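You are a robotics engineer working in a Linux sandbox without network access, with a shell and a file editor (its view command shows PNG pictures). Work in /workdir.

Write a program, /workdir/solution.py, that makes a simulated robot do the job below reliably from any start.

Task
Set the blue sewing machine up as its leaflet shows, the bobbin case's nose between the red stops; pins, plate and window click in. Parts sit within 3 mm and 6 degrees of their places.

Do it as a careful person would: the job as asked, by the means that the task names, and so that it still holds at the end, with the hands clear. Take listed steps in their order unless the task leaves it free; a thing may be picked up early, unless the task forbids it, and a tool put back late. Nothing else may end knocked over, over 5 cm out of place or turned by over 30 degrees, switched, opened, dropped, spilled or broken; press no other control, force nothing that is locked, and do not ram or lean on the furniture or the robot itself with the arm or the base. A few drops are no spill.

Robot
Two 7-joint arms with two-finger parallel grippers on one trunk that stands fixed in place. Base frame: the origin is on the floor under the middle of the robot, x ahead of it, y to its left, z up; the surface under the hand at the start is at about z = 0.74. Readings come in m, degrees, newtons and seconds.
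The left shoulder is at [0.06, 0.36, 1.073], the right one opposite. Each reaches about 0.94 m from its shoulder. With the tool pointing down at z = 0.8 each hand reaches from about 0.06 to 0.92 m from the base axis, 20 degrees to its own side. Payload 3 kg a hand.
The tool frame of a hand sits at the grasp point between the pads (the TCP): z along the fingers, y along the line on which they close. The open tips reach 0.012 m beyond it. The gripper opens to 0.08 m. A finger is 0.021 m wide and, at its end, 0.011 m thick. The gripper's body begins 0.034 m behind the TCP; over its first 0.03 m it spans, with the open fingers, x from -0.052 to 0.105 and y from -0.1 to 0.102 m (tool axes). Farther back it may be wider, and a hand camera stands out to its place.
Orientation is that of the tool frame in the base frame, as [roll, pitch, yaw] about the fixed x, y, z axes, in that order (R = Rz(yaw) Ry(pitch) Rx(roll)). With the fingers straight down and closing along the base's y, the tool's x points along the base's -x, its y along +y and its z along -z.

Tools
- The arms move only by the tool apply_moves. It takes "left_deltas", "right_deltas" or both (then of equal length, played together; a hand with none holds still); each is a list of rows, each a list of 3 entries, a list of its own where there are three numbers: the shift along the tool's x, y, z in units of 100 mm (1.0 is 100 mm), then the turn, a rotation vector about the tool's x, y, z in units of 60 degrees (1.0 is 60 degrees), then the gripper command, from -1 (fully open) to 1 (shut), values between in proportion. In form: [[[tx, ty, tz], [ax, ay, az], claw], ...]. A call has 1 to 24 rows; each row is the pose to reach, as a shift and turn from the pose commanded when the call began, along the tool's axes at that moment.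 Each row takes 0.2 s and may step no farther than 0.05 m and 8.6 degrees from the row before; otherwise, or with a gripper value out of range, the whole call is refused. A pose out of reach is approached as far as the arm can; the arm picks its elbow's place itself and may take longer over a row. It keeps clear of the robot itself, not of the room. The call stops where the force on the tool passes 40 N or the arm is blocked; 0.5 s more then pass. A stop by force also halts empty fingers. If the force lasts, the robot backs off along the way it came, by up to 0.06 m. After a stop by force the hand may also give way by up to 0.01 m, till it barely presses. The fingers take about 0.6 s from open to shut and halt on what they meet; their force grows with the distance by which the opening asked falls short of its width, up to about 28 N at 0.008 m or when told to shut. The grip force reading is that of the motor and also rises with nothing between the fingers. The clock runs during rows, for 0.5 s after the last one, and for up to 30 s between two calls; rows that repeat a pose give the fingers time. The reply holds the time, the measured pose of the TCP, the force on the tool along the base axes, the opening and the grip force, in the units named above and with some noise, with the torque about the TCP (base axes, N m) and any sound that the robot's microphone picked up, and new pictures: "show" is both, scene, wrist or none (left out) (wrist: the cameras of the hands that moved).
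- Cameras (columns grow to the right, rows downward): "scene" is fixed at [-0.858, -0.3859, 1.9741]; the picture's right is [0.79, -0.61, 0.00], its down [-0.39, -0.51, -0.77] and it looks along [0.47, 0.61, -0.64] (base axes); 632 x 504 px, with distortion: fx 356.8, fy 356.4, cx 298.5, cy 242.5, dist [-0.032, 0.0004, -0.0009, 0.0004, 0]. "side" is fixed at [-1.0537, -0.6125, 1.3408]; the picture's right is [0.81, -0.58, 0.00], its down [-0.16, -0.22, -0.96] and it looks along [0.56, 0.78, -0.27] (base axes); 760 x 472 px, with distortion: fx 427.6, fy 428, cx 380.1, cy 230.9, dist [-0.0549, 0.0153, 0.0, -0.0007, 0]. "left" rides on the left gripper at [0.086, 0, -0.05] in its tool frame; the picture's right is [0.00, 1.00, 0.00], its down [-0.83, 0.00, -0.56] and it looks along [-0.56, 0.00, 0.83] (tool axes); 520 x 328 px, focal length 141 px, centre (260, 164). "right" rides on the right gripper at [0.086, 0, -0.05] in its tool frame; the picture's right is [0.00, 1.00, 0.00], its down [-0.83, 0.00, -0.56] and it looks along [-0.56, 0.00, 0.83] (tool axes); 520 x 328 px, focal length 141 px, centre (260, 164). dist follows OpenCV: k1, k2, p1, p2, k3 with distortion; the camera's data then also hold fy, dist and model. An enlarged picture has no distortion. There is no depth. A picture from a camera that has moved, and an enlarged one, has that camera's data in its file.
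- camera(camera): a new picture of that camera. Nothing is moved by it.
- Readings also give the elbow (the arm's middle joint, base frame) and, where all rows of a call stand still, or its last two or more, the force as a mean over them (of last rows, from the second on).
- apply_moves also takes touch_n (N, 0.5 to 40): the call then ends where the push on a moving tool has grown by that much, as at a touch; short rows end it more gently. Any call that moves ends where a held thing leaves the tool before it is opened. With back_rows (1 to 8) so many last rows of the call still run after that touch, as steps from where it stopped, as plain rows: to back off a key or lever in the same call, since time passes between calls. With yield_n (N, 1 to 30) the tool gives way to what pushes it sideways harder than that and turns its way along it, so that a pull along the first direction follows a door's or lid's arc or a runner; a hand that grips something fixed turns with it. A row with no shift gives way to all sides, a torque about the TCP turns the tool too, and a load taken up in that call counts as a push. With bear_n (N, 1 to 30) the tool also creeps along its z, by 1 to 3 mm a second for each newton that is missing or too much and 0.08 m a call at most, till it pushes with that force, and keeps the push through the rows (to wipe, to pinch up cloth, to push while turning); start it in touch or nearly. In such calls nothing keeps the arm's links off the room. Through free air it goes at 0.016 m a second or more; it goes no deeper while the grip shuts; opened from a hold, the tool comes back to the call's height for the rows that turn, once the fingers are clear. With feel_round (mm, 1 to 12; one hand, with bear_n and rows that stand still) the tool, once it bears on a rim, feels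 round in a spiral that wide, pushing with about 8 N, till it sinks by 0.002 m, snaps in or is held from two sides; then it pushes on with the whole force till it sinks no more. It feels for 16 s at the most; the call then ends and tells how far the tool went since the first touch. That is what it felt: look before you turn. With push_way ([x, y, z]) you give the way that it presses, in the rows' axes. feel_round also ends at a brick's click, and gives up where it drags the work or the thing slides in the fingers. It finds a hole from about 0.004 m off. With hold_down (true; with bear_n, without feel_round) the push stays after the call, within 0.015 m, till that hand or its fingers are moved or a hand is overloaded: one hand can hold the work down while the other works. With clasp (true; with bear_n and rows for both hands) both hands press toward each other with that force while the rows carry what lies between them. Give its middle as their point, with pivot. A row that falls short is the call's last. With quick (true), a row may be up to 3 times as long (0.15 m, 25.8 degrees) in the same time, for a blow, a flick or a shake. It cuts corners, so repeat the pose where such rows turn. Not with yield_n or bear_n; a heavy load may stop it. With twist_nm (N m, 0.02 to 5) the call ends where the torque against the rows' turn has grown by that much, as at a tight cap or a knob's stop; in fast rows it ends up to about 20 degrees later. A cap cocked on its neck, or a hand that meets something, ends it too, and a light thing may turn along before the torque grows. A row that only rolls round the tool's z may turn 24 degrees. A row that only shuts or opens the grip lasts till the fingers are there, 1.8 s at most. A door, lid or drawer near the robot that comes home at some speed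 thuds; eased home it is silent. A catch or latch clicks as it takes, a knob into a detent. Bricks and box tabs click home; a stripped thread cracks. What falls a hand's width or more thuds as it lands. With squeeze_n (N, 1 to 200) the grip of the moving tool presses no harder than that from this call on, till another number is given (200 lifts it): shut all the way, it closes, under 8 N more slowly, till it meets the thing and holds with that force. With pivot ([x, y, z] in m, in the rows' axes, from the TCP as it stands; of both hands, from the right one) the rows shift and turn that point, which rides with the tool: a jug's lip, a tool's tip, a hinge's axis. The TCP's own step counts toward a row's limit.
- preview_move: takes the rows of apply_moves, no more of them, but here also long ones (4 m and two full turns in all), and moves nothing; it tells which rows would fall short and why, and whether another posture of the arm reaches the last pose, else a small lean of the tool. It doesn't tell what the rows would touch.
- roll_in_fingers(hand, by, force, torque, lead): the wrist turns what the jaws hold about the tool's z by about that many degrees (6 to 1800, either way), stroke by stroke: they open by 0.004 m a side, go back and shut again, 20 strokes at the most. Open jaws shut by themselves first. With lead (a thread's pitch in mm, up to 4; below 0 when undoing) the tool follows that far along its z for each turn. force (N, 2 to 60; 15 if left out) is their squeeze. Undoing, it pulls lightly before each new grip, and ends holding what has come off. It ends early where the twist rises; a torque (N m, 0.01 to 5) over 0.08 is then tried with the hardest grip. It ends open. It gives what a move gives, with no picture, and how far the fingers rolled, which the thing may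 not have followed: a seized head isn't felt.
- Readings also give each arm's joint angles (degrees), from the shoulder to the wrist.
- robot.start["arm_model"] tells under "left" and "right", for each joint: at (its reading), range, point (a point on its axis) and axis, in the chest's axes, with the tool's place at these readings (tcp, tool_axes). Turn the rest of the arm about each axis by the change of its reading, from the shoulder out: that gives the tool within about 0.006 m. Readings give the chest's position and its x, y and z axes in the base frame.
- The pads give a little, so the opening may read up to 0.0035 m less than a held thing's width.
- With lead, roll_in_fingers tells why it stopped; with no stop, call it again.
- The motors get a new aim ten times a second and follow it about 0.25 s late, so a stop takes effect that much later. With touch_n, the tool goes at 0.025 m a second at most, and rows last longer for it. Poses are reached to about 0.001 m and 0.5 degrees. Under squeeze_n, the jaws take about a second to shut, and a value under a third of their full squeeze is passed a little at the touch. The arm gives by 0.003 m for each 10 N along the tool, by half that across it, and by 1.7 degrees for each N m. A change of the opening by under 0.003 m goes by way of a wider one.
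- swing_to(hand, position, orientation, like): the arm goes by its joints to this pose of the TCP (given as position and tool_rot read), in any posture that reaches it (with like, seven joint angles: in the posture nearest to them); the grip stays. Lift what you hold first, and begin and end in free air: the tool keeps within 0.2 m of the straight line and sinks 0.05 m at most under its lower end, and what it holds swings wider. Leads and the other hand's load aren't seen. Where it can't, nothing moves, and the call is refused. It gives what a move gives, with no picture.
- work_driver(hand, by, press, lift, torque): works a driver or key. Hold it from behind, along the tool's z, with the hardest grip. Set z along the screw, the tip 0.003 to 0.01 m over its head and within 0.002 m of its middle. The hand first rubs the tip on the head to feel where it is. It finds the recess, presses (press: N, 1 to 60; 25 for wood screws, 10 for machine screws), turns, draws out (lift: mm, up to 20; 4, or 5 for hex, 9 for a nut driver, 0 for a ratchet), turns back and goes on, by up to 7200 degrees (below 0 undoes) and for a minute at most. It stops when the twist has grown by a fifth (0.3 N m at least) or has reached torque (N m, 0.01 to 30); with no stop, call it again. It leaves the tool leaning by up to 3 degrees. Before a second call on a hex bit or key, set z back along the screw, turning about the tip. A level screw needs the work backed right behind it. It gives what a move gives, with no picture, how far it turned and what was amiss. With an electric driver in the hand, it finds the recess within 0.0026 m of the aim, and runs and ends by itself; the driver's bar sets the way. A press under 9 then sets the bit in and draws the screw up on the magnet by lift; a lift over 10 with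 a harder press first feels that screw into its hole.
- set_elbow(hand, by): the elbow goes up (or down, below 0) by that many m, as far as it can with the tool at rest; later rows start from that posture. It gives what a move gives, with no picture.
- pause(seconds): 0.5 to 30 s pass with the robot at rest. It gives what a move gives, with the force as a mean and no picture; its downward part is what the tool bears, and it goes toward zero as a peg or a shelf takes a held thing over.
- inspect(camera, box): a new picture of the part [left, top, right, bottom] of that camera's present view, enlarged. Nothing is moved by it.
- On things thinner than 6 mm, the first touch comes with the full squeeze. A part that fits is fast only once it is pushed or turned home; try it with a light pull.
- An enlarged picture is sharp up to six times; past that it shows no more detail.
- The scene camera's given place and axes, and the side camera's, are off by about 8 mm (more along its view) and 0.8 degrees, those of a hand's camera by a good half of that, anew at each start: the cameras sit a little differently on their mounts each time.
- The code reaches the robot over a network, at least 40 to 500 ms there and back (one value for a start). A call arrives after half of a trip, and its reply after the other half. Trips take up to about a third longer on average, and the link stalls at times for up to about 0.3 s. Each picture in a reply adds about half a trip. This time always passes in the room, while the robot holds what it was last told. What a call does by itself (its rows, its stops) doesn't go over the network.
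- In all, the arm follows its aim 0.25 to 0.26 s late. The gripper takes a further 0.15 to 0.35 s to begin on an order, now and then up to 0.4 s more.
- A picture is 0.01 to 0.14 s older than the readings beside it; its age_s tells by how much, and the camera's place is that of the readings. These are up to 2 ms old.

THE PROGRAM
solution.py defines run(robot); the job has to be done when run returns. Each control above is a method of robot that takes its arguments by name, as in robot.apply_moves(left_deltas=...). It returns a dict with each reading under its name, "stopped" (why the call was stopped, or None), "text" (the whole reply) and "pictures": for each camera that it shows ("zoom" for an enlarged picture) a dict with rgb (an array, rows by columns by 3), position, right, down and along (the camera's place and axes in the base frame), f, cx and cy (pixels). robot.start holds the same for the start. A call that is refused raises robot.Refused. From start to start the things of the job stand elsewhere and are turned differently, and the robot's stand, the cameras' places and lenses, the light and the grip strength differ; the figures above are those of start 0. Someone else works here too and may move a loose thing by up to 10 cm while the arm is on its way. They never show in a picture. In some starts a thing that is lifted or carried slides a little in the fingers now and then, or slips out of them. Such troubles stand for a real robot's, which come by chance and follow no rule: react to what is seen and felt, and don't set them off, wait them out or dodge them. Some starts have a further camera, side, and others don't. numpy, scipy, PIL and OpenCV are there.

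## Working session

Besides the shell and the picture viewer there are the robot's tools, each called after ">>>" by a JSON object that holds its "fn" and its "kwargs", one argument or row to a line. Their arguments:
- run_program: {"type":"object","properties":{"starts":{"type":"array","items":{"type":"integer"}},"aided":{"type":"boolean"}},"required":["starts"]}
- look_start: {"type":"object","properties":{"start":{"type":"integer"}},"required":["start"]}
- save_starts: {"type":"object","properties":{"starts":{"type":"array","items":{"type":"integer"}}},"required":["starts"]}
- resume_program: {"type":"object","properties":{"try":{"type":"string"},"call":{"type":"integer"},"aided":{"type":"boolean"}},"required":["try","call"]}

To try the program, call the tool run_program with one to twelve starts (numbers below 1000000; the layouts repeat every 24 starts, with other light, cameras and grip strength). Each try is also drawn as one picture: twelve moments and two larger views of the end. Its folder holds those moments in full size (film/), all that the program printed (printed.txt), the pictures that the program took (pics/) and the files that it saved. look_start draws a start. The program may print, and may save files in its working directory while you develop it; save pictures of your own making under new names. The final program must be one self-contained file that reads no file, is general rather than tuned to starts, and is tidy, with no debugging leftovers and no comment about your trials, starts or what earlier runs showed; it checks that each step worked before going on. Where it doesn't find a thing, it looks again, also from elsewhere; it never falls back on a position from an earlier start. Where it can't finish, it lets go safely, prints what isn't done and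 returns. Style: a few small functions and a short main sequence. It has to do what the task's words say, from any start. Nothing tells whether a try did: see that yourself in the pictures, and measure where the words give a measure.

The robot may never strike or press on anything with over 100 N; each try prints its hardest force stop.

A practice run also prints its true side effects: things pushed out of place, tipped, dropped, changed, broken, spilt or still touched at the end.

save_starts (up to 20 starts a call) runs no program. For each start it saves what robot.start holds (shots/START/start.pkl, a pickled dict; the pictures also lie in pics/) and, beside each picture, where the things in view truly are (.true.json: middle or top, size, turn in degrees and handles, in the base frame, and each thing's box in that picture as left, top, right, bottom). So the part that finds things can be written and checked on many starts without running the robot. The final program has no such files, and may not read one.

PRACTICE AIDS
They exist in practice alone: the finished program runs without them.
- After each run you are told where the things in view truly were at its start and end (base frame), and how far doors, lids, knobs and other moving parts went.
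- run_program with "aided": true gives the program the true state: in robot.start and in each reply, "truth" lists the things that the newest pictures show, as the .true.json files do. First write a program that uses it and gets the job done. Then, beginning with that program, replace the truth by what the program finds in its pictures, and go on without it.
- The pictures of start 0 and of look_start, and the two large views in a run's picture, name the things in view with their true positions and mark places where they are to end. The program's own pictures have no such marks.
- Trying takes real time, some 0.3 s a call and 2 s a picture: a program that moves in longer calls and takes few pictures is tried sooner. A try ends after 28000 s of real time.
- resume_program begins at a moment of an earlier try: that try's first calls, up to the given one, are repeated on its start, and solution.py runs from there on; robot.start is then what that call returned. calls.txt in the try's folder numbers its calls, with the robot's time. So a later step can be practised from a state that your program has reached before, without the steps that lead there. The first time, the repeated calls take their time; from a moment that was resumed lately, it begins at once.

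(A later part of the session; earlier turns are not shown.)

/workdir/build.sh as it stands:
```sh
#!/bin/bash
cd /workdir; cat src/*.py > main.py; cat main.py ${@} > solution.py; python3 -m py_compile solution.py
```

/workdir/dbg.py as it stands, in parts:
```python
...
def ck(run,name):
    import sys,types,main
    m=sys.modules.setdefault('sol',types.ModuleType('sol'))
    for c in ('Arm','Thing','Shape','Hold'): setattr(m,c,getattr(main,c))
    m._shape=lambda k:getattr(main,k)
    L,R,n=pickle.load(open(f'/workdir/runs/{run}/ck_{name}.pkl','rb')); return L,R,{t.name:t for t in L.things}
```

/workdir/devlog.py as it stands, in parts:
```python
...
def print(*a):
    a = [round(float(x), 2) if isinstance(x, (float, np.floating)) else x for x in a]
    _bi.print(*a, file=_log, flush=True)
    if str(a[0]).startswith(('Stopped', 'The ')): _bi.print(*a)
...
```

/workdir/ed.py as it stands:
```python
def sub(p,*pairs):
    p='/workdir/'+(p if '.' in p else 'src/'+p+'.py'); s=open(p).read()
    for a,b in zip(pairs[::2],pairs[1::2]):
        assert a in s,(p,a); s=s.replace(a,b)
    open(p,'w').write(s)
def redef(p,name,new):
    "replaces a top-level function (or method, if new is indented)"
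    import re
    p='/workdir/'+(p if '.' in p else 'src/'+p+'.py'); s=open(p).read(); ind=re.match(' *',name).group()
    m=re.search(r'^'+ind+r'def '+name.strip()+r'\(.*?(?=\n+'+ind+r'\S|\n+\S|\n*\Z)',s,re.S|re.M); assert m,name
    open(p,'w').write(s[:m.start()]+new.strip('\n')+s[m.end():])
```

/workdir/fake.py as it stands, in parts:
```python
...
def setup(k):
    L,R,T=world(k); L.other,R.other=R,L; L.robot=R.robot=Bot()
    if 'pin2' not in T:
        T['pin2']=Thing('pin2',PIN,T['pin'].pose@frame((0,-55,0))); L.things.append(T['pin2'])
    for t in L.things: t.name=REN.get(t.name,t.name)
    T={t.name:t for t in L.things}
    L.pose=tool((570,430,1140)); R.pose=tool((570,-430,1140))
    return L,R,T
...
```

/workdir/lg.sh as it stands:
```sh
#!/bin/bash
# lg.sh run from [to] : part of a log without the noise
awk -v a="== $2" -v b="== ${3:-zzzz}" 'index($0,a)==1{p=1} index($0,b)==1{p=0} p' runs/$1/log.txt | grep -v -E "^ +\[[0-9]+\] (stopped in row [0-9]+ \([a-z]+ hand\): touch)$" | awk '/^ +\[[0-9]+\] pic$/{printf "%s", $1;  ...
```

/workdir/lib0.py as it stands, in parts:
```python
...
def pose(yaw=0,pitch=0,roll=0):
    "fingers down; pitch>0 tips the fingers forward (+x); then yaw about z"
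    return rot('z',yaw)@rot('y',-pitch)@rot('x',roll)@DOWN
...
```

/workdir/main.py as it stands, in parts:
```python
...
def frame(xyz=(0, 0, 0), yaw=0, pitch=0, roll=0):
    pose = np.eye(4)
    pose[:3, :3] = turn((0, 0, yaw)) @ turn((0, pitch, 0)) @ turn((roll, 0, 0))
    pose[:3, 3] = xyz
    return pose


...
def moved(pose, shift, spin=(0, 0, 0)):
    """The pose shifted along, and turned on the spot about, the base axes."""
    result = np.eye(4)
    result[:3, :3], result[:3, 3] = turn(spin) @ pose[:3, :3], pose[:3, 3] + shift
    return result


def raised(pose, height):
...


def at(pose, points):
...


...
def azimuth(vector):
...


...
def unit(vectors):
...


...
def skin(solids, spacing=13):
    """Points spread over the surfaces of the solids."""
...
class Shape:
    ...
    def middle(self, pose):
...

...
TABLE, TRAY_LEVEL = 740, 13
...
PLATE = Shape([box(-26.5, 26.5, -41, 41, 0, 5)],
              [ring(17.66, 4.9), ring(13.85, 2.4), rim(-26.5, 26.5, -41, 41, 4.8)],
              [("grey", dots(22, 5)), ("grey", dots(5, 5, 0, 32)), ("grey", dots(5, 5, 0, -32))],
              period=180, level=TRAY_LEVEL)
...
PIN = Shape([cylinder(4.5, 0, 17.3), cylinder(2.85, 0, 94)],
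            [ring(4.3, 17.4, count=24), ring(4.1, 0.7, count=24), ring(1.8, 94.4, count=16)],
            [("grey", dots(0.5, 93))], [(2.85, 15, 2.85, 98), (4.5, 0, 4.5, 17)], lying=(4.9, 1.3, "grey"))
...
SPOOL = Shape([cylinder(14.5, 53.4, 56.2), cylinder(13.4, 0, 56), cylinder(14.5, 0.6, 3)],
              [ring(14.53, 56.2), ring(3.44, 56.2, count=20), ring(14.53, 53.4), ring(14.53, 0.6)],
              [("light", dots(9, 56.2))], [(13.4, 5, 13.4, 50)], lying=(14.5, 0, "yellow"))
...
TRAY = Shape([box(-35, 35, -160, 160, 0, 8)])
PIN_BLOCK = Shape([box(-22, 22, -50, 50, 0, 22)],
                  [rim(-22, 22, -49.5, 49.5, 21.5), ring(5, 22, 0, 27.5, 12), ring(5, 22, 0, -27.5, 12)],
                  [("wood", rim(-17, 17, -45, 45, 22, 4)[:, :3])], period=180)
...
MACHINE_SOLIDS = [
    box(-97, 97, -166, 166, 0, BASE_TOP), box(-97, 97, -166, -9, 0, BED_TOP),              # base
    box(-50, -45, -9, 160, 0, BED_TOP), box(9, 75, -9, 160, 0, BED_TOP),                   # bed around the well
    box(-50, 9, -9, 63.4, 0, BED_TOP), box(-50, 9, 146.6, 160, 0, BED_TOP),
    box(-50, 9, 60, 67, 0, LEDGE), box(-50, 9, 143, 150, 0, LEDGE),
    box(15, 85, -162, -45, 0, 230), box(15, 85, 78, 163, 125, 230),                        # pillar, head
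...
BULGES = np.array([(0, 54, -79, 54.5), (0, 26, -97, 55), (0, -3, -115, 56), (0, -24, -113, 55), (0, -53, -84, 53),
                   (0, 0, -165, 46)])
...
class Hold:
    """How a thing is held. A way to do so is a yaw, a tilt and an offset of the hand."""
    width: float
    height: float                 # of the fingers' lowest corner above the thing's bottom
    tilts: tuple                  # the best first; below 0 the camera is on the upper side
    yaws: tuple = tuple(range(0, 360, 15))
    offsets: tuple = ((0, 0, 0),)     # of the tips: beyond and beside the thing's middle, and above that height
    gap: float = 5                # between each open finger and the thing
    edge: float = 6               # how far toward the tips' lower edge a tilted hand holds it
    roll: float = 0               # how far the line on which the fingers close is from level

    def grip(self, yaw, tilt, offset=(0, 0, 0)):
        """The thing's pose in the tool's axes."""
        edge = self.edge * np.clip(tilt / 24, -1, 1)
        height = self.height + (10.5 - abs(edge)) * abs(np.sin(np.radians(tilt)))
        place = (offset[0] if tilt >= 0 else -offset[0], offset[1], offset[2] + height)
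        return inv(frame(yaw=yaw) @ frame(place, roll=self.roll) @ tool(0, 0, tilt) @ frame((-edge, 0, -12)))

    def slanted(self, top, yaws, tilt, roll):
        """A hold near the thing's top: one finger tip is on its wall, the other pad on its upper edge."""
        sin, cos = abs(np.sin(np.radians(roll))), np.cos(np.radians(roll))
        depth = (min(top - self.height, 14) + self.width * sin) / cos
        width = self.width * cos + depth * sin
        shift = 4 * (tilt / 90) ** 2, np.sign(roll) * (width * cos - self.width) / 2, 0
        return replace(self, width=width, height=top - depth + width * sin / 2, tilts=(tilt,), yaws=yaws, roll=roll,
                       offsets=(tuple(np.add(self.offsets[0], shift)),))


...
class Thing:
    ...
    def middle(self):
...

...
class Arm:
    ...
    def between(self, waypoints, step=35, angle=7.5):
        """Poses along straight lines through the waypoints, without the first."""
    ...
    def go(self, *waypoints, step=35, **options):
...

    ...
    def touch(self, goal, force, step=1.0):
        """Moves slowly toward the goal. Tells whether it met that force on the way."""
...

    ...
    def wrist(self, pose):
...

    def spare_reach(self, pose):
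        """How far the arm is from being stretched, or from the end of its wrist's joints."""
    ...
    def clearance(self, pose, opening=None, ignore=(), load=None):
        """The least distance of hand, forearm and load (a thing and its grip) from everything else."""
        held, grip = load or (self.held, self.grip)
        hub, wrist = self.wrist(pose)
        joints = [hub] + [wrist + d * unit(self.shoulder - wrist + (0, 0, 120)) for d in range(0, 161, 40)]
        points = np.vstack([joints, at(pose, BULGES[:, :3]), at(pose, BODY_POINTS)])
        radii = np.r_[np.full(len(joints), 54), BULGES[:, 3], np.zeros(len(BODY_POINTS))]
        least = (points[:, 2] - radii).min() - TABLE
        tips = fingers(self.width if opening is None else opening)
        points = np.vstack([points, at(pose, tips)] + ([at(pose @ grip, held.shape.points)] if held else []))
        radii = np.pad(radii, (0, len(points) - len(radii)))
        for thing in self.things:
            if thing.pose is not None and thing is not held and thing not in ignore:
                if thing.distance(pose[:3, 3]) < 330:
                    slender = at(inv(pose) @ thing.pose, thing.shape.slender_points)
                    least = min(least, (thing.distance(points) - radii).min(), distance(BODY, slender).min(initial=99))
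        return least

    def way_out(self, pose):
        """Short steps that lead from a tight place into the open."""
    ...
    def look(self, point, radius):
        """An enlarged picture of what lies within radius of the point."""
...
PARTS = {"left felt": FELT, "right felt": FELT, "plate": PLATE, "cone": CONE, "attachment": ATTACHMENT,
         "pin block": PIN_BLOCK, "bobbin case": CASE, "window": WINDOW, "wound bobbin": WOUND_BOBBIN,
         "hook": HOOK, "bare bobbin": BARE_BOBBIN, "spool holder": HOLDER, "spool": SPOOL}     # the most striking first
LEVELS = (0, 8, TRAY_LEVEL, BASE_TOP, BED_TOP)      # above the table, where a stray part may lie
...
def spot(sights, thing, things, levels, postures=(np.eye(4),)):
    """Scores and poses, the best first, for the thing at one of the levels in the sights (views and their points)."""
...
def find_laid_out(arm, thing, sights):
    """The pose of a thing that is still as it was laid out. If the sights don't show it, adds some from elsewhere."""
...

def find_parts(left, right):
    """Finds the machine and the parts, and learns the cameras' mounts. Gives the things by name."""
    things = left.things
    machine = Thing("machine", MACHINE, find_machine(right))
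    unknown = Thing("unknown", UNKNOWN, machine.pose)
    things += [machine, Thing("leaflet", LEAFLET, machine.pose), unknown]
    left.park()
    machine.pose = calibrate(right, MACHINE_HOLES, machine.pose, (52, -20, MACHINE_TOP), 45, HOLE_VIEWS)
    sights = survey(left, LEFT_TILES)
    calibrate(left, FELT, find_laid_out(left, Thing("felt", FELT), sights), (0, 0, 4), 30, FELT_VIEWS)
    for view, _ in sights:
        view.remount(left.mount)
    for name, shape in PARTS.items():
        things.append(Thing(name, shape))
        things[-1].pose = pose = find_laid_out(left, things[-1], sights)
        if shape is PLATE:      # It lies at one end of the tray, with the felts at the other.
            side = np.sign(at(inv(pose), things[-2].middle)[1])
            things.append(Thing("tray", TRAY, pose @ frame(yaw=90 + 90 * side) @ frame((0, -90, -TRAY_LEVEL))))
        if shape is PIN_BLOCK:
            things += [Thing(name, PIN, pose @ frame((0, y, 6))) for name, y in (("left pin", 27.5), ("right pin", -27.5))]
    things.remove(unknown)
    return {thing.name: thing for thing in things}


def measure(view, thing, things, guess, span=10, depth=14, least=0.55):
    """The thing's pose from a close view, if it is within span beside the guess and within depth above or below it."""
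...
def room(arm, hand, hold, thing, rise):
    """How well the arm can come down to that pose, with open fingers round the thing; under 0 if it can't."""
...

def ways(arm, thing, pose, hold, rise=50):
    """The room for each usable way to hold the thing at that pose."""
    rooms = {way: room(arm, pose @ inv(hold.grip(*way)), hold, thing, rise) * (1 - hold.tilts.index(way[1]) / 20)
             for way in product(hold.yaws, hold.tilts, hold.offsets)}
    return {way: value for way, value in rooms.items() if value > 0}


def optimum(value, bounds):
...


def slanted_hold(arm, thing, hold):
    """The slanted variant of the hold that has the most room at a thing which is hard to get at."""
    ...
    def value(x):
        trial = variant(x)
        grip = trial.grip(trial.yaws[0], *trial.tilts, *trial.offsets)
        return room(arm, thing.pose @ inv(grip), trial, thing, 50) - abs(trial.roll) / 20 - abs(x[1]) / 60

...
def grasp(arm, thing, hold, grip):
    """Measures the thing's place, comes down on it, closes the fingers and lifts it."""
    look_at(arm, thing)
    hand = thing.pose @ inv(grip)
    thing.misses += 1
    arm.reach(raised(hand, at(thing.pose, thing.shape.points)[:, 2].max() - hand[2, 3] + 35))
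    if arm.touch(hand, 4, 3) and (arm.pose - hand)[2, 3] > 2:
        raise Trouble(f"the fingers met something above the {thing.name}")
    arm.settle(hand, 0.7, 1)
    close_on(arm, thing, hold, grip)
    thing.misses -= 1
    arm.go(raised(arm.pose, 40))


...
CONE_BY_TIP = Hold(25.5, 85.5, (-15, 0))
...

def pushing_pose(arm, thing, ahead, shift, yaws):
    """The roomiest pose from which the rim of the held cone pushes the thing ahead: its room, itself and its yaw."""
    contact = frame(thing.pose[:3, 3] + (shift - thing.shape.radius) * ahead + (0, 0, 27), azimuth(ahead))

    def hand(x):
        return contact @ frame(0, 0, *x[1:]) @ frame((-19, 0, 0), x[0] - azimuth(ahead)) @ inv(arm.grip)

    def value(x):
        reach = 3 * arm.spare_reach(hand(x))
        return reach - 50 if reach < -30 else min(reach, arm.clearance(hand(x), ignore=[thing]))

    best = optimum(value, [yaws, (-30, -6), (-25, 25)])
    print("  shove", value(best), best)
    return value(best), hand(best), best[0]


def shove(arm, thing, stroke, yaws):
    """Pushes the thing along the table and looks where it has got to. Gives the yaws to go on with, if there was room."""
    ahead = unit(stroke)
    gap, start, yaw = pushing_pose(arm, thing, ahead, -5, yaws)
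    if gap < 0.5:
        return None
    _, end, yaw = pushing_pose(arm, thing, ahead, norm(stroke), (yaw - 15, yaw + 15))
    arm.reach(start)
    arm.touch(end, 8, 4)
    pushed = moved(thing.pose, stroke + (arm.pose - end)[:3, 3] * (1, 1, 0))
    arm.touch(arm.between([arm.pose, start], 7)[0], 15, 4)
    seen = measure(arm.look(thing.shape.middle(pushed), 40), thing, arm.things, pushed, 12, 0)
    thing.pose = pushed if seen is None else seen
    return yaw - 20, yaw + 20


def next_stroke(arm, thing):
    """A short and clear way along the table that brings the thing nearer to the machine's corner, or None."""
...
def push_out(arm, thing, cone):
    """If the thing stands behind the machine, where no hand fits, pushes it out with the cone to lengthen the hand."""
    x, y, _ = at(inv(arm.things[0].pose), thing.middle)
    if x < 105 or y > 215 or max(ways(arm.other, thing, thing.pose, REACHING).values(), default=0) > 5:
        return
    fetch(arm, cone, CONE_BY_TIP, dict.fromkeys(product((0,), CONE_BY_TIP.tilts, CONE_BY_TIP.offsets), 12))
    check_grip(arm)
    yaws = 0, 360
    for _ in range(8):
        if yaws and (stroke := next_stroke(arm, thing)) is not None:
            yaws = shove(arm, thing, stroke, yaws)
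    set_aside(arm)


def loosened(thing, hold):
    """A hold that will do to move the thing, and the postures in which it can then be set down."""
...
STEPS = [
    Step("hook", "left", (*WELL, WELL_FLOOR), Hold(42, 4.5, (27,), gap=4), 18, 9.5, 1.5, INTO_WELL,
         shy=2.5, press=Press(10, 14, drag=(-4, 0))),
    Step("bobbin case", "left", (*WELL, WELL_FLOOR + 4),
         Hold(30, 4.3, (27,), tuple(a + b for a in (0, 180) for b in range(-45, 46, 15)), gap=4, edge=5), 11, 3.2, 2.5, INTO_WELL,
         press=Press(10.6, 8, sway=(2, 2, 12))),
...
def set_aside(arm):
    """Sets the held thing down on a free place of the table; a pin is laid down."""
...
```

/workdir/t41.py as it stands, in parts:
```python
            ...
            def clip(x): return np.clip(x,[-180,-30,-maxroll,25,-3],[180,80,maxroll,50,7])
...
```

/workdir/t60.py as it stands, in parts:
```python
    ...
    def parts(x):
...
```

```bash
cd /workdir; W=200 ./lg.sh 053_start108 push "right pin" | head -90; sed -n '263,500p' runs/053_start108/calls.txt | awk '{print $4}' | sort | uniq -c; grep "^==" runs/053_start108/log.txt | tail -8
```

```text
== push: call 263, clock 397, cpu 51
  left way (0, 0, (0, 0, 0)) 12.0 (0, 0, (0, 0, 0)) 12.0
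[266]  measure cone [1.06 0.69 0.  ] 0.0 0.95
  width 26.8
[275]  held 26.8 agree 0.56 0.73 shift 0 [ 0.28  0.78 -1.18] [-0.    0.37 -0.  ]
  put down [ 0.3  -0.25 -0.87]
  right way (90, -15, (0, 0, 0)) 12.0 (0, -15, (0, 0, 0)) 12
[284]  measure cone [-0.79 -2.27  0.  ] -0.0 0.95
  width 26.0
[291]  held 26.0 agree 0.91 0.91 shift 0 [0. 0. 0.] [-0.  0. -0.]
  shove 8.35 [172.38 -10.23  -2.72]
  shove 4.83 [174.74 -17.45  -2.28]
   [294] the right wrist leant on something, up to 11 N
   [295] the right wrist leant on something, up to 19 N
   [296] the right wrist leant on something, up to 33 N
   [297] the right wrist leant on something, up to 40 N
[298]  measure spool [ 0.89 -0.4   0.  ] 0.0 0.9
  shove 5.95 [178.16 -13.65  -2.77]
  shove 1.41 [177.71 -20.55  -2.37]
   [300] the right wrist leant on something, up to 37 N / stopped in row 2 (right hand): the arm was blocked (hand on something outside)
   at [ 878.2 -131.5  864.8] [-166.6, -8.2, -8.4] F [-0.3, 0.1, -0.6] T [-0.01, -0.01, -0.04] J [10.5, 75.5, 10.6, 31.1, -0.6, 61.2, -160.3] E [0.377, -0.2863, 1.0747]
Trying again: the right hand was stopped: stopped in row 2 (right hand): the arm was blocked (hand on something outside); the commanded pose is now the measured one.
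   [302] the right wrist leant on something, up to 8 N
[307]  held 25.8 agree 0.94 0.94 shift 0 [0. 0. 0.] [-0. -0.  0.]
  put down [-0.08  0.27  0.2 ]
[317]spot cone 0.94[-69. 210.  48.] 0.63[-65. 208.  48.] 0.45[-67. 214.  48.]
[320]  measure cone [-0.39  0.09  0.  ] 0.0 0.95
[325]spot spool 0.91[138. 127.  28.] 0.46[261. 212.  28.] 0.45[149. 123.  14.]L
[328]  measure spool [0.22 0.14 0.  ] 0.0 0.97
  right way (90, -15, (0, 0, 0)) 12.0 (0, -15, (0, 0, 0)) 12
[331]  measure cone [-0.29  0.25  0.  ] 0.0 0.97
  width 26.4
[338]  held 26.4 agree 0.81 0.81 shift 0 [0. 0. 0.] [0. 0. 0.]
  shove 5.8 [174.44 -14.82  -2.77]
  shove 1.23 [178.22 -20.98  -1.87]
   [343] the right wrist leant on something, up to 29 N
   [344] the right wrist leant on something, up to 44 N / stopped in row 8 (right hand): the arm was blocked (hand on something outside)
   at [ 873.2 -120.4  867.3] [-163.4, -6.7, -6.6] F [0.2, 0.8, -0.7] T [0.0, -0.03, 0.02] J [4.7, 79.1, 32.7, 28.3, -19.8, 64.2, -158.8] E [0.3781, -0.2903, 1.0654]
   [345] the right wrist leant on something, up to 21 N
[346]  measure spool [ 1.93 -5.15  0.  ] 0.0 0.9
  shove 4.91 [175.23 -15.94  -2.85]
  shove 0.05 [177.18 -22.11  -2.07]
   [348] the right wrist leant on something, up to 35 N
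   [349] the right wrist leant on something, up to 42 N / stopped in row 3 (right hand): the arm was blocked (hand on something outside)
   at [ 875.3 -123.2  867.4] [-164.5, -7.5, -7.6] F [-0.6, 0.8, -0.1] T [-0.01, -0.03, -0.02] J [4.2, 77.6, 31.6, 31.3, -20.4, 62.2, -157.0] E [0.3793, -0.2929, 1.0734]
   [350] the right wrist leant on something, up to 15 N
[351]  measure spool [ 0.59 -3.58  0.  ] 0.0 0.89
  shove 4.91 [174.04 -16.28  -2.9 ]
  shove 0.08 [176.87 -22.33  -1.99]
   [353] the right wrist leant on something, up to 40 N
   [354] the right wrist leant on something, up to 44 N / stopped in row 4 (right hand): the arm was blocked (hand on something outside)
   at [ 874.5 -123.   867.2] [-164.3, -6.9, -8.8] F [-0.1, -0.3, -0.7] T [-0.03, -0.03, -0.04] J [3.9, 77.0, 31.6, 32.3, -20.1, 62.0, -155.7] E [0.3791, -0.2975, 1.0766]
   [355] the right wrist leant on something, up to 21 N
[356]  measure spool [ 1.66 -3.93  0.  ] 0.0 0.9
  shove 4.79 [173.32 -16.25  -3.1 ]
  shove -0.05 [179.4  -21.89  -1.87]
   [358] the right wrist leant on something, up to 37 N
   [359] the right wrist leant on something, up to 46 N / stopped in row 3 (right hand): the arm was blocked (hand on something outside)
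   at [ 874.8 -124.2  867. ] [-164.8, -7.2, -9.6] F [-0.2, -0.3, -0.5] T [-0.05, -0.01, 0.0] J [3.9, 76.4, 31.0, 33.4, -20.4, 61.3, -154.6] E [0.3789, -0.296, 1.0784]
   [360] the right wrist leant on something, up to 18 N
[361]  measure spool [ 1.23 -2.17  0.  ] 0.0 0.89
  shove 4.99 [173.61 -16.34  -2.93]
  shove -0.05 [179.35 -21.89  -1.72]
   [363] the right wrist leant on something, up to 43 N
   [364] the right wrist leant on something, up to 42 N / stopped in row 4 (right hand): the arm was blocked (hand on something outside)
   at [ 875.5 -124.1  867.1] [-164.2, -6.8, -8.9] F [-0.2, -1.2, -0.6] T [0.04, -0.01, -0.02] J [5.2, 78.9, 31.0, 28.2, -19.4, 63.8, -156.5] E [0.3772, -0.2869, 1.0653]
   [365] the right wrist leant on something, up to 20 N
[366]  measure spool [ 0.65 -2.67  0.  ] 0.0 0.91
  shove 4.97 [176.27 -15.93  -2.61]
  shove 0.08 [176.56 -22.27  -1.96]
   [368] the right wrist leant on something, up to 40 N
   [369] the right wrist leant on something, up to 45 N / stopped in row 4 (right hand): the arm was blocked (hand on something outside)
   at [ 874.2 -123.1  867.1] [-164.4, -7.4, -7.1] F [-0.2, -0.5, -0.1] T [-0.03, 0.02, 0.02] J [3.9, 76.6, 30.8, 33.0, -19.3, 61.6, -157.5] E [0.3804, -0.2989, 1.0744]
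   [370] the right wrist leant on something, up to 18 N
[371]  measure spool [ 2.09 -3.95  0.  ] 0.0 0.91
  shove 4.99 [173.67 -16.11  -3.05]
  shove 0.09 [178.19 -22.02  -2.02]
   [373] the right wrist leant on something, up to 37 N
   [374] the right wrist leant on something, up to 43 N / stopped in row 3 (right hand): the arm was blocked (hand on something outside)
   at [ 875.5 -123.7  867.4] [-164.4, -7.1, -9.0] F [0.3, 0.1, 0.9] T [0.0, 0.01, -0.03] J [4.6, 77.3, 30.3, 31.3, -19.1, 62.1, -155.9] E [0.3816, -0.2956, 1.0764]
   [375] the right wrist leant on something, up to 20 N
[376]  measure spool [ 0.49 -2.66  0.  ] 0.0 0.91
  shove 4.85 [175.96 -16.09  -2.76]
  shove 0.0 [178.8  -22.09  -1.87]
   [378] the right wrist leant on something, up to 39 N
   [379] the right wrist leant on something, up to 42 N / stopped in row 3 (right hand): the arm was blocked (hand on something outside)
   at [ 874.9 -123.4  866.9] [-164.7, -7.5, -7.2] F [0.0, 1.0, -1.0] T [-0.03, 0.0, -0.01] J [4.5, 77.3, 30.4, 31.5, -19.2, 62.2, -157.6] E [0.3822, -0.2921, 1.071]
   [380] the right wrist leant on something, up to 18 N
[381]  measure spool [ 1.43 -3.35  0.  ] 0.0 0.89
   [383] the right wrist leant on something, up to 29 N / stopped in row 3 (right hand): the arm was blocked
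    140 apply_moves
     41 inspect
     57 preview_move
== attachment: call 231, clock 343, cpu 49
== push: call 263, clock 397, cpu 51
== right pin: call 500, clock 1030, cpu 380
== left pin: call 538, clock 1096, cpu 384
== left felt: call 577, clock 1166, cpu 388
== right felt: call 618, clock 1239, cpu 395
== spool: call 660, clock 1313, cpu 400
== end: call 749, clock 1578, cpu 552
```

```bash
cd /workdir; grep -c leant runs/0[345]*/log.txt | grep -v ":0"; W=200 ./lg.sh 053_start49 push "right pin" | head -30; python3 - <<'P'
from dbg import *
import re,sim
print({k:np.round(v,3).tolist() if k!='range' else v for k,v in sim.S0['arm_model']['right'].items()})
L,R,T=ck('053_start108','push'); M=T['machine'].pose
pts=at(M,skin([s for s in MACHINE_SOLIDS if s[2]+s[5]>200],3))
for l in open('runs/053_start108/log.txt'):
    if l.startswith('   at'):
        n=[float(x) for x in re.findall(r'-?\d+\.?\d*',l)]; P=frame(n[:3],n[5],n[4],n[3]); E=1000*np.array(n[-3:])
        hub,w=R.wrist(P); x=unit(hub-w); z=P[:3,2]; F=np.eye(4); F[:3,:3]=np.c_[x,np.cross(z,x),z]; F[:3,3]=w
        q=at(inv(F),pts); 
        seg=np.clip(q[:,0],0,88); d=norm(q-np.c_[seg,0*seg,0*seg],axis=1); k=d.argmin()
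        ax=np.hypot(q[:,0]-88,q[:,1])+1000*(q[:,2]>100); j=ax.argmin()
        print(w.round(),'link6',d[k].round(1),q[k].round(),'axis7',ax[j].round(1),q[j].round(),at(inv(P),pts[j]).round(), round(R.clearance(P,26,[T['cone']]),1))
P
```

```text
runs/044_start21/log.txt:4
runs/052_start0/log.txt:32
runs/053_start108/log.txt:52
== push: call 219, clock 331, cpu 32
  right way (225, -15, (0, 0, 0)) 10.4 (0, -15, (0, 0, 0)) 12
[226]  measure cone [-0.88 -0.14  0.  ] -0.0 0.96
  width 26.3
[233]  held 26.3 agree 0.46 0.46 shift 0 [0. 0. 0.] [ 0. -0.  0.]
  shove 15.12 [130.43  -8.97 -19.54]
  shove 17.11 [145.39 -17.17 -17.27]
[243]  measure spool 9 9 9 9 0.55
  shove 24.54 [162.88  -6.07   0.37]
  shove 26.23 [177.38 -13.68   1.24]
[249]  measure spool 9 9 9 9 0.55
  shove 26.37 [176.13 -12.3    0.77]
  shove 19.26 [184.01 -17.91   0.26]
[254]  measure spool 9 9 9 9 0.55
[260]  held 25.8 agree 0.47 0.93 shift 0 [-1.63  1.03 -0.84] [ 0.   -1.09 -0.01]
  put down [ 0.07 -0.4  -0.56]Traceback (most recent call last):
  File "<stdin>", line 3, in <module>
    return _wrapfunc(a, 'round', decimals=decimals, out=out)
    return _wrapit(obj, method, *args, **kwds)
    result = getattr(arr, method)(*args, **kwds)
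numpy._core._exceptions._UFuncOutputCastingError: Cannot cast ufunc 'multiply' output from dtype('float64') to dtype('bool') with casting rule 'same_kind'
```

```bash
cd /workdir; grep -B3 -A1 leant runs/044_start21/log.txt | cut -c1-170 | head -20; cat > t69.py <<'P'
from dbg import *
import re,sim
am=sim.S0['arm_model']['right']; print(np.array(am['point']).round(3).tolist(), np.array(am['axis']).round(2).tolist(), am['tcp'])
L,R,T=ck('053_start108','push'); M=T['machine'].pose
pts=at(M,skin([s for s in MACHINE_SOLIDS if s[2]+s[5]>200],3))
for l in open('runs/053_start108/log.txt'):
    if l.startswith('   at'):
        n=[float(x) for x in re.findall(r'-?\d+\.?\d*',l)]; P=frame(n[:3],n[5],n[4],n[3]); E=1000*np.array(n[-3:])
        hub,w=R.wrist(P); x=unit(hub-w); z=P[:3,2]; F=np.eye(4); F[:3,:3]=np.c_[x,np.cross(z,x),z]; F[:3,3]=w
        q=at(inv(F),pts); 
        seg=np.clip(q[:,0],0,88); d=norm(q-np.c_[seg,0*seg,0*seg],axis=1); k=d.argmin()
        ax=np.hypot(q[:,0]-88,q[:,1])+1000*(q[:,2]>100); j=ax.argmin()
        print(w.round(),'link6',d[k].round(1),q[k].round(),'axis7',ax[j].round(1),q[j].round(),at(inv(P),pts[j]).round(), round(R.clearance(P,26,[T['cone']]),1))
P
python3 t69.py
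```

```text
  right way (166, np.float64(-3.4496549461670654), (np.float64(0.005876602097587604), np.float64(0.0), np.float64(0.0))) 6.0 (166, np.float64(-3.4496549461670654), (np.fl
   [621] pic
  measure right pin [ 1.18 -0.76  0.  ] 0.0 0.71
   [624] the right wrist leant on something, up to 15 N
   [625] the right wrist leant on something, up to 43 N / hardest press of base, trunk or arm so far: 43 N / stopped in row 3 (right hand): the arm was blocked (hand on s
   [626] the right wrist leant on something, up to 10 N / hardest press of base, trunk or arm so far: 43 N
  width 4.9
   [627] the right wrist leant on something, up to 10 N / hardest press of base, trunk or arm so far: 43 N
   [629] hardest press of base, trunk or arm so far: 43 N
[[0.06, -0.36, 0.0], [0.06, -0.36, 0.0], [0.085, -0.355, 0.315], [0.164, -0.331, 0.308], [0.531, -0.219, 0.226], [0.531, -0.219, 0.226], [0.615, -0.193, 0.119]] [[0.0, 0.0, 1.0], [-0.21, 0.98, 0.0], [0.08, 0.02, 1.0], [-0.29, 0.96, 0.01], [0.87, 0.27, -0.41], [-0.29, 0.96, 0.0], [0.0, 0.0, -1.0]] [0.6154, -0.1931, 0.0187]
[ 758. -191. 1046.] link6 65.5 [-13.  11.  63.] axis7 62.8 [ 26. -13.  76.] [ -62.    9. -131.] 8.9
[ 758. -192. 1047.] link6 67.1 [-12.  16.  64.] axis7 61.5 [ 27. -11.  79.] [ -61.    8. -128.] 7.0
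[ 758. -190. 1047.] link6 66.9 [-15.  15.  64.] axis7 61.7 [ 27. -11.  78.] [ -61.    9. -129.] 7.3
[ 758. -191. 1047.] link6 67.1 [-15.  15.  64.] axis7 61.4 [ 28. -11.  79.] [ -61.   10. -128.] 7.0
[ 757. -190. 1047.] link6 66.8 [-14.  12.  64.] axis7 60.8 [ 28. -11.  78.] [ -60.   11. -129.] 6.5
[ 759. -192. 1047.] link6 67.0 [-13.  14.  64.] axis7 62.5 [ 27. -12.  79.] [ -62.    9. -128.] 8.1
[ 757. -191. 1047.] link6 66.8 [-14.  14.  64.] axis7 61.0 [ 28. -11.  78.] [ -61.    8. -129.] 6.6
[ 758. -191. 1047.] link6 67.0 [-15.  14.  64.] axis7 61.9 [ 27. -12.  79.] [ -61.   10. -128.] 7.6
[ 758. -190. 1047.] link6 66.8 [-15.  15.  63.] axis7 61.5 [ 28. -11.  78.] [ -61.    8. -129.] 7.1
[ 756. -198. 1047.] link6 67.3 [-13.  15.  64.] axis7 60.5 [ 29. -11.  80.] [ -60.    7. -127.] 5.8
[ 758. -190. 1047.] link6 67.4 [-12.  18.  64.] axis7 61.1 [ 28. -11.  80.] [ -61.    6. -127.] 6.3
[ 758. -188. 1047.] link6 66.6 [-13.  14.  64.] axis7 62.0 [ 27. -12.  78.] [ -61.   10. -129.] 7.8
[ 757. -186. 1046.] link6 66.4 [-14.  12.  64.] axis7 61.1 [ 28. -11.  78.] [ -60.   10. -129.] 6.9
[ 757. -186. 1046.] link6 66.4 [-14.  12.  64.] axis7 60.7 [ 28. -11.  78.] [ -60.    8. -129.] 6.3
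[ 757. -186. 1046.] link6 66.3 [-14.  12.  64.] axis7 61.1 [ 28. -11.  77.] [ -60.   11. -130.] 6.9
[ 758. -187. 1047.] link6 66.6 [-15.  15.  63.] axis7 61.2 [ 28. -11.  78.] [ -61.    9. -129.] 6.8
[ 757. -186. 1047.] link6 66.7 [-15.  12.  64.] axis7 61.4 [ 28. -13.  79.] [ -61.    2. -128.] 6.7
```

```bash
cd /workdir; cat > e7.py <<'P'
from ed import *
sub('d_arm','radii = np.r_[np.full(len(joints), 54), BULGES','radii = np.r_[56, np.full(len(joints) - 1, 68), BULGES')
sub('e_find','''    for name, shape in PARTS.items():
        things.append(Thing(name, shape))
        things[-1].pose = pose = find_laid_out(left, things[-1], sights)
        if shape is PLATE:      # It lies at one end of the tray, with the felts at the other.
            side = np.sign(at(inv(pose), things[-2].middle)[1])
            things.append(Thing("tray", TRAY, pose @ frame(yaw=90 + 90 * side) @ frame((0, -90, -TRAY_LEVEL))))
        if shape is PIN_BLOCK:
            things += [Thing(name, PIN, pose @ frame((0, y, 6))) for name, y in (("left pin", 27.5), ("right pin", -27.5))]
    things.remove(unknown)
    return {thing.name: thing for thing in things}
''','''    parts = {name: Thing(name, shape) for name, shape in PARTS.items()}
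    felt, _, plate = find_all(left, list(parts.values())[:3], sights)
    side = np.sign(at(inv(plate.pose), felt.middle)[1])     # The plate and the felts lie at the two ends of the tray.
    things.append(Thing("tray", TRAY, plate.pose @ frame(yaw=90 + 90 * side) @ frame((0, -90, -TRAY_LEVEL))))
    find_all(left, list(parts.values())[3:], sights)
    for name, y in (("left pin", 27.5), ("right pin", -27.5)):
        things.append(Thing(name, PIN, parts["pin block"].pose @ frame((0, y, 6))))
    things.remove(unknown)
    return {thing.name: thing for thing in things}
''','''def find_parts(left, right):''','''def find_all(arm, parts, sights):
    """Finds the parts, those first that show most clearly, so that no other is taken for them."""
    def clearness(part):
        return max((score for score, _ in spot(sights, part, arm.things, [part.shape.level])), default=0)

    for part in sorted(parts, key=clearness, reverse=True):
        part.pose = find_laid_out(arm, part, sights)
        arm.things.append(part)
    return parts


def find_parts(left, right):''',''', "spool": SPOOL}     # the most striking first''',''', "spool": SPOOL}''')
P
python3 e7.py; ./build.sh devlog.py d1.py; cat > t70.py <<'P'
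from fake import *
L,R,T=setup(12); M=T['machine'].pose; sp=T['spool']
for st in STEPS[:6]: T[st.name].pose=M@frame(st.seat)
hold=loosened(sp,STEPS[10].hold)[0]
def one(p):
    sp.pose=M@frame((*p,0)); h=main.slanted_hold(L,sp,hold); w=ways(L,sp,sp.pose,h)
    g=h.grip(h.yaws[0],*h.tilts,*h.offsets)
    return p,round(room(L,sp.pose@inv(g),h,sp,50),1),h.yaws[0],round(h.tilts[0]),round(h.roll), round(L.spare_reach(sp.pose@inv(g)))
if __name__=='__main__':
    with Pool(2) as P:
        for r in P.imap(one,list(product((113,130,149),(105,130,150,170,185)))): print(r)
P
OMP_NUM_THREADS=1 python3 t70.py
```

```text
((113, 105), np.float64(-22.2), 273, 58, 5, -14)
((113, 130), np.float64(-6.3), 270, 54, 8, -5)
((113, 150), np.float64(-0.7), 277, 52, 0, 3)
((113, 170), np.float64(2.1), 272, 41, 5, 5)
((113, 185), np.float64(7.4), 270, 36, 20, 34)
((130, 105), np.float64(-27.9), 290, 57, 3, -4)
((130, 130), np.float64(-8.7), 247, 33, 34, -7)
((130, 150), np.float64(-0.2), 251, 32, 30, 1)
((130, 170), np.float64(2.0), 239, 25, 32, 4)
((130, 185), np.float64(3.5), 278, 36, 16, 19)
((149, 105), np.float64(-29.8), 296, 59, 2, -15)
((149, 130), np.float64(-15.1), 264, 46, 33, -14)
((149, 150), np.float64(-7.0), 282, 50, 13, -5)
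((149, 170), np.float64(-0.5), 244, 11, 33, 0)
((149, 185), np.float64(3.5), 225, 1, 35, 6)
```

```bash
cd /workdir; cat > e7.py <<'P'
from ed import *
redef('f_handle','pushing_pose','''def pushing_pose(arm, thing, ahead, shift, yaws):
    """The roomiest pose from which the rim of the held cone pushes the thing ahead: its room, itself and its yaw."""
    contact = frame(thing.pose[:3, 3] + (shift - thing.shape.radius) * ahead, azimuth(ahead))

    def hand(x):
        yaw, pitch, roll, height = x
        return contact @ frame((0, 0, height), 0, pitch, roll) @ frame((-19, 0, 0), yaw - azimuth(ahead)) @ inv(arm.grip)

    def value(x):
        reach = 3 * arm.spare_reach(hand(x))
        return reach - 50 if reach < -30 else min(reach, arm.clearance(hand(x), ignore=[thing]), 52 - x[3])

    best = optimum(value, [yaws, (-35, -6), (-25, 25), (27, 41)])
    print("  shove", value(best), best)
    return value(best), hand(best), best[0]
''')
sub('f_handle','''    gap, start, yaw = pushing_pose(arm, thing, ahead, -5, yaws)
    if gap < 0.5:
        return None
    _, end, yaw = pushing_pose(arm, thing, ahead, norm(stroke), (yaw - 15, yaw + 15))
    arm.reach(start)
''','''    gap, start, yaw = pushing_pose(arm, thing, ahead, -5, yaws)
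    ends = ((share, *pushing_pose(arm, thing, ahead, share * norm(stroke), (yaw - 15, yaw + 15))) for share in (1, 0.5, 0.25))
    share, _, end, yaw = next((end for end in ends if min(gap, end[1]) > 0.5), [None] * 4)
    if not share:
        return None
    stroke = share * stroke
    arm.reach(start)
''')
P
python3 e7.py; ./build.sh devlog.py d1.py; (ONLY=spool OMP_NUM_THREADS=1 timeout 570 python3 fake.py 12 4 18 16 > fake.out 2>&1); cat fake.out | cut -c1-460
```

```text
-- 12 cpu 200
push l60/0:12 r90/-15:12 S8[180, -9, -2, 41] S5[178, -16, -2, 41] S5[175, -16, -2, 41] S0[180, -21, -1, 41] S3[178, -19, -1, 41] S3[179, -20, 5, 41] S-2[178, -23, 6, 41] S0[178, -22, 5, 41] S1[179, -22, 5, 41] S2[177, -21, 4, 41] S-3[177, -24, 5, 41] S-1[179, -22, 5, 41] S0[184, -21, 5, 41][124. 151.  28.]
spool     len    0 high    0 zmax   0 xmin    0 !! neither hand can get at the spool. FAIL
-- 4 cpu 86
push l0/0:12 r90/-15:12 S19[175, -10, 7, 33] S17[181, -16, 8, 35] S19[179, -14, 13, 33] S14[181, -19, 14, 37] S8[184, -11, -3, 41] S7[195, -20, -11, 41][ 95. 197.  28.]
-- 18 cpu 95
push r150/-15:12 S20[164, -6, 8, 32] S21[165, -12, 9, 31] S21[182, -9, 10, 31] S19[174, -17, 10, 33] S21[183, -11, 15, 31] S17[185, -13, 16, 35] S16[178, -12, 2, 35] S15[188, -17, 2, 37][ 95. 197.  28.]
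-- 16 cpu 80
clear l75/0:12[-150.  210.   48.]
push r0/-15:12 S14[145, -11, -10, 38] S15[157, -18, -8, 37] S15[155, -17, -8, 37] S14[167, -23, -6, 38] S16[183, -11, 5, 36] S15[180, -18, 3, 37][ 95. 197.  28.]
```

```bash
cd /workdir; cat > e7.py <<'P'
from ed import *
sub('f_handle','arm.clearance(hand(x), ignore=[thing]), 52 - x[3])','arm.clearance(hand(x), ignore=[thing]), 33 - 0.75 * x[3])')
sub('b_shapes','min(top - self.height, 14)','min(top - self.height, 14 if self.width < 10 else 8)')
P
python3 e7.py; ./build.sh devlog.py d1.py; sed -i 's/list(product((113,130,149),(105,130,150,170,185)))/[(124,140),(124,151),(124,160),(115,150),(135,150),(135,160)]/' t70.py; OMP_NUM_THREADS=1 python3 t70.py
```

```text
((124, 140), np.float64(-0.2), 273, 54, 13, 1)
((124, 151), np.float64(-0.2), 273, 47, 12, 6)
((124, 160), np.float64(-0.3), 274, 43, 7, 1)
((115, 150), np.float64(-0.5), 279, 55, 7, 16)
((135, 150), np.float64(-0.1), 254, 36, 32, 2)
((135, 160), np.float64(-0.0), 278, 45, 13, 6)
```

```bash
cd /workdir; cat > t71.py <<'P'
from fake import *
L,R,T=setup(12); M=T['machine'].pose; sp=T['spool']
for st in STEPS[:6]: T[st.name].pose=M@frame(st.seat)
hold=loosened(sp,STEPS[10].hold)[0]
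sp.pose=M@frame((124,151,0))
for yaw,tilt,roll in ((273,47,12),(273,55,12),(273,55,0),(265,50,20),(280,60,0),(255,45,30)):
    h=hold.slanted(sp.shape.height,(yaw,),tilt,roll); g=h.grip(yaw,tilt,*h.offsets); hand=sp.pose@inv(g); op=h.width+2*h.gap
    print(yaw,tilt,roll,'op',round(op),[round(L.spare_reach(raised(hand,u))) for u in (0,50)],[[(t.name,round(float(L.clearance(raised(hand,u),op,[o for o in L.things if o is not t])),1)) for t in L.things if t is not sp and L.clearance(raised(hand,u),op,[o for o in L.things if o is not t])<6] for u in (0,25,50)])
P
python3 t71.py
```

```text
273 47 12 op 39 [5, 14] [[('machine', 0.1), ('right pin', 2.0), ('pin block', 0.5)], [('machine', -3.5), ('right pin', 2.3)], [('machine', -9.9), ('right pin', 2.5)]]
273 55 12 op 39 [4, 14] [[('machine', -1.0), ('leaflet', -1.0), ('hook', -1.0), ('bobbin case', -1.0), ('wound bobbin', -1.0), ('bare bobbin', -1.0), ('attachment', -1.0), ('left felt', -1.0), ('right felt', -1.0), ('cone', -1.0), ('spool holder', -1.0), ('plate', -1.0), ('window', -1.0), ('left pin', -1.0), ('right pin', -1.0), ('tray', -1.0), ('pin block', -5.3)], [('machine', 1.3), ('right pin', -1.0)], [('machine', -2.8), ('right pin', -1.0)]]
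273 55 0 op 37 [-13, -4] [[('machine', 5.0), ('leaflet', 5.0), ('hook', 5.0), ('bobbin case', 5.0), ('wound bobbin', 5.0), ('bare bobbin', 5.0), ('attachment', 5.0), ('left felt', 5.0), ('right felt', 5.0), ('cone', 5.0), ('spool holder', 5.0), ('plate', 5.0), ('window', 5.0), ('left pin', 5.0), ('right pin', -1.1), ('tray', 5.0), ('pin block', -3.2)], [('machine', -3.0), ('right pin', 4.5)], [('machine', -3.0), ('right pin', 4.5)]]
265 50 20 op 42 [3, 12] [[('machine', 3.4), ('leaflet', 5.1), ('hook', 5.1), ('bobbin case', 5.1), ('wound bobbin', 5.1), ('bare bobbin', 5.1), ('attachment', 5.1), ('left felt', 5.1), ('right felt', 5.1), ('cone', 5.1), ('spool holder', 5.1), ('plate', 5.1), ('window', 5.1), ('left pin', 5.1), ('right pin', -2.0), ('tray', 5.1), ('pin block', -4.4)], [('machine', -4.1), ('right pin', -1.7)], [('machine', -4.1), ('right pin', -1.0)]]
280 60 0 op 37 [3, 13] [[('machine', -4.2), ('leaflet', -4.2), ('hook', -4.2), ('bobbin case', -4.2), ('wound bobbin', -4.2), ('bare bobbin', -4.2), ('attachment', -4.2), ('left felt', -4.2), ('right felt', -4.2), ('cone', -4.2), ('spool holder', -4.2), ('plate', -4.2), ('window', -4.2), ('left pin', -4.2), ('right pin', -9.0), ('tray', -4.2), ('pin block', -4.2)], [('machine', -8.0), ('right pin', 2.7), ('pin block', 5.7)], [('machine', -8.9)]]
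255 45 30 op 46 [3, 13] [[('machine', 3.8), ('leaflet', 4.3), ('hook', 4.3), ('bobbin case', 4.3), ('wound bobbin', 4.3), ('bare bobbin', 4.3), ('attachment', 4.3), ('left felt', 4.3), ('right felt', 4.3), ('cone', 4.3), ('spool holder', 4.3), ('plate', 4.3), ('window', 4.3), ('left pin', 4.3), ('right pin', -1.2), ('tray', 4.3), ('pin block', -4.4)], [('machine', -3.3), ('right pin', -0.9)], [('machine', -3.3), ('right pin', -0.1)]]
```

```bash
cd /workdir; cat > e7.py <<'P'
from ed import *
sub('b_shapes','''    roll: float = 0               # how far the line on which the fingers close is from level
''','''    roll: float = 0               # how far the line on which the fingers close is from level
    rise: float = 50              # from how high the hand comes straight down
''','''offsets=(tuple(np.add(self.offsets[0], shift)),))''','''offsets=(tuple(np.add(self.offsets[0], shift)),), rise=depth + 14)''')
sub('f_handle','def ways(arm, thing, pose, hold, rise=50):','def ways(arm, thing, pose, hold, rise=0):',
'hold, thing, rise) * (1 - hold','hold, thing, rise or hold.rise) * (1 - hold',
'trial, thing, 50) - abs','trial, thing, trial.rise) - abs',
'arm.reach(raised(hand, at(thing.pose, thing.shape.points)[:, 2].max() - hand[2, 3] + 35))','arm.reach(raised(hand, min(hold.rise, at(thing.pose, thing.shape.points)[:, 2].max() - hand[2, 3] + 35)))',
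'''    thing.misses -= 1
    arm.go(raised(arm.pose, 40))''','''    thing.misses -= 1
    arm.go(raised(arm.pose, 0.8 * hold.rise))''')
P
python3 e7.py; ./build.sh devlog.py d1.py; sed -i 's/STEPS\[:6\]/STEPS[:10]/; s/h,sp,50)/h,sp,h.rise)/' t70.py; OMP_NUM_THREADS=1 python3 t70.py
```

```text
((124, 140), np.float64(-1.0), 273, 55, 12, 0)
((124, 151), np.float64(-0.0), 272, 48, 11, 3)
((124, 160), np.float64(0.6), 269, 43, 12, 2)
((115, 150), np.float64(-0.0), 277, 54, 0, 3)
((135, 150), np.float64(-0.1), 265, 44, 25, 3)
((135, 160), np.float64(1.2), 268, 40, 22, 6)
```

```bash
cd /workdir; cat > e7.py <<'P'
from ed import *
sub('f_handle','33 - 0.75 * x[3])','12 * (27 / x[3]) ** 4)','(-25, 25), (27, 41)]','(-25, 25), (27, 50)]')
P
python3 e7.py; ./build.sh devlog.py d1.py; (ONLY=spool OMP_NUM_THREADS=1 timeout 570 python3 fake.py 12 16 > fake.out 2>&1); cat fake.out | cut -c1-560
```

```text
-- 12 cpu 289
push l60/0:12 r90/-15:12 S4[170, -8, -2, 35] S3[177, -15, -1, 37] S3[181, -14, -1, 37] S1[178, -23, -2, 46] S2[181, -24, 6, 45] S-3[180, -28, 6, 50] S-0[181, -27, 6, 49] S1[184, -26, 6, 50] S1[178, -25, 4, 47] S-4[180, -29, 5, 50] S-1[178, -28, 5, 50] S-0[180, -27, 5, 50] FAIL there is no place to set the cone down[117. 164.  28.]
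spool     len  969 high  619 zmax 337 xmin  -70 l90/45:2 r105/-35:12
-- 16 cpu 87
clear l75/0:12[-150.  210.   48.]
push r0/-15:12 S7[140, -10, -10, 30] S9[148, -18, -9, 29] S9[157, -6, 2, 29] S11[172, -12, 5, 27] S12[189, -9, 8, 27] S11[185, -15, 6, 27][ 95. 197.  28.]
```

```bash
cd /workdir; cat > t71.py <<'P'
from fake import *
L,R,T=setup(12); M=T['machine'].pose; sp=T['spool']; cone=T['cone']
for st in STEPS[:6]: T[st.name].pose=M@frame(st.seat)
sp.pose=M@frame((117,164,0))
R.held,R.grip=cone,CONE_BY_TIP.grip(0,-15); cone.w=26; R.width=26; R.opening=0
ahead=unit(M[:3,:3]@np.array([-22,33,0.])); contact=frame(sp.pose[:3,3]+(-7-14.5)*ahead,azimuth(ahead))
R.pose=contact@frame((0,0,47),0,-25,4)@frame((-19,0,0),178-azimuth(ahead))@inv(R.grip); cone.pose=R.pose@R.grip
print(R.clearance(R.pose),R.spare_reach(R.pose))
w=R.way_out(R.pose)
for a,b in zip([R.pose]+w,w): print((b-a)[:3,3].round(),round(R.clearance(b),1),round(R.spare_reach(b),1),[round(float(min(R.clearance(p),R.spare_reach(p))),1) for p in R.between([a,b],5)])
t=time.time()
try: main.set_aside(R)
except Trouble as e: print(e)
print(time.time()-t)
P
OMP_NUM_THREADS=1 python3 t71.py
```

```text
7.569662101480938 -39.72089459633878
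[-15.   0.   0.] 2.4 -15.3 [-33.6, -27.5, -21.4, -15.3]
[-11. -11.   0.] -1.6 -0.4 [-10.3, -5.3, -1.6]
[  3. -10.  10.] 1.1 0.9 [-0.8, 0.1, 0.9]
[  0. -11.  11.] 1.1 3.0 [1.1, 1.1, 1.1]
[  3. -10.  10.] 4.2 3.3 [2.1, 3.2, 3.3]
[  0. -11.  11.] 4.2 4.8 [3.8, 4.2, 4.2]
[ 0.  0. 15.] 4.2 4.3 [4.2, 4.2, 4.2]
[  0. -11.  11.] 4.3 5.2 [4.2, 4.2, 4.3]
[  0. -11.  11.] 5.6 5.8 [4.5, 5.0, 5.6]
[-4.  0. 14.] 8.5 7.2 [5.9, 6.8, 7.2]
[ -4. -12.  12.] 12.5 10.9 [8.2, 9.1, 10.0, 10.9]
[  0. -25.   0.] 12.5 13.3 [11.4, 11.9, 12.4, 12.5, 12.5]
[  0. -18.  18.] 17.8 22.3 [14.4, 16.4, 17.5, 17.7, 17.8]
[  0. -35.   0.] 19.9 19.0 [18.6, 19.3, 20.1, 20.6, 20.1, 19.6, 19.0]
[ 0. 35.  0.] 23.6 27.8 [20.4, 21.8, 23.0, 23.5, 23.5, 23.6, 23.6]
there is no place to set the cone down
86.30010914802551
```

```bash
cd /workdir; cat > e7.py <<'P'
from ed import *
redef('f_handle','shove','''def shove(arm, thing, stroke, yaws):
    """Pushes the thing along the table, as far as there is room, and looks where it has got to.

    Gives the pose at which the hand began and the yaws to go on with, or None if there was no room at all."""
    ahead = unit(stroke)
    gap, start, yaw = pushing_pose(arm, thing, ahead, -5, yaws)
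    for length in norm(stroke) / np.array((1, 2, 4)) if gap > 0.5 else ():
        gap, end, end_yaw = pushing_pose(arm, thing, ahead, length, (yaw - 15, yaw + 15))
        if gap > 0.5:
            arm.reach(start)
            arm.touch(end, 8, 4)
            pushed = moved(thing.pose, length * ahead + (arm.pose - end)[:3, 3] * (1, 1, 0))
            arm.touch(arm.between([arm.pose, start], 7)[0], 15, 4)
            seen = measure(arm.look(thing.shape.middle(pushed), 40), thing, arm.things, pushed, 12, 0)
            thing.pose = pushed if seen is None else seen
            return start, (end_yaw - 20, end_yaw + 20)
''')
sub('f_handle','''    yaws = 0, 360
    for _ in range(8):
        if yaws and (stroke := next_stroke(arm, thing)) is not None:
            yaws = shove(arm, thing, stroke, yaws)
    set_aside(arm)
''','''    trail, yaws = [], (0, 360)
    while len(trail) < 8 and (stroke := next_stroke(arm, thing)) is not None and (done := shove(arm, thing, stroke, yaws)):
        start, yaws = done
        trail.append(start)
    while trail and arm.clearance(arm.pose, ignore=[thing]) < 3.5:
        arm.touch(trail.pop(), 15, 4)
    set_aside(arm)
''')
P
python3 e7.py; ./build.sh devlog.py d1.py; python3 -c "import main"
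```

```text
(no output)
```

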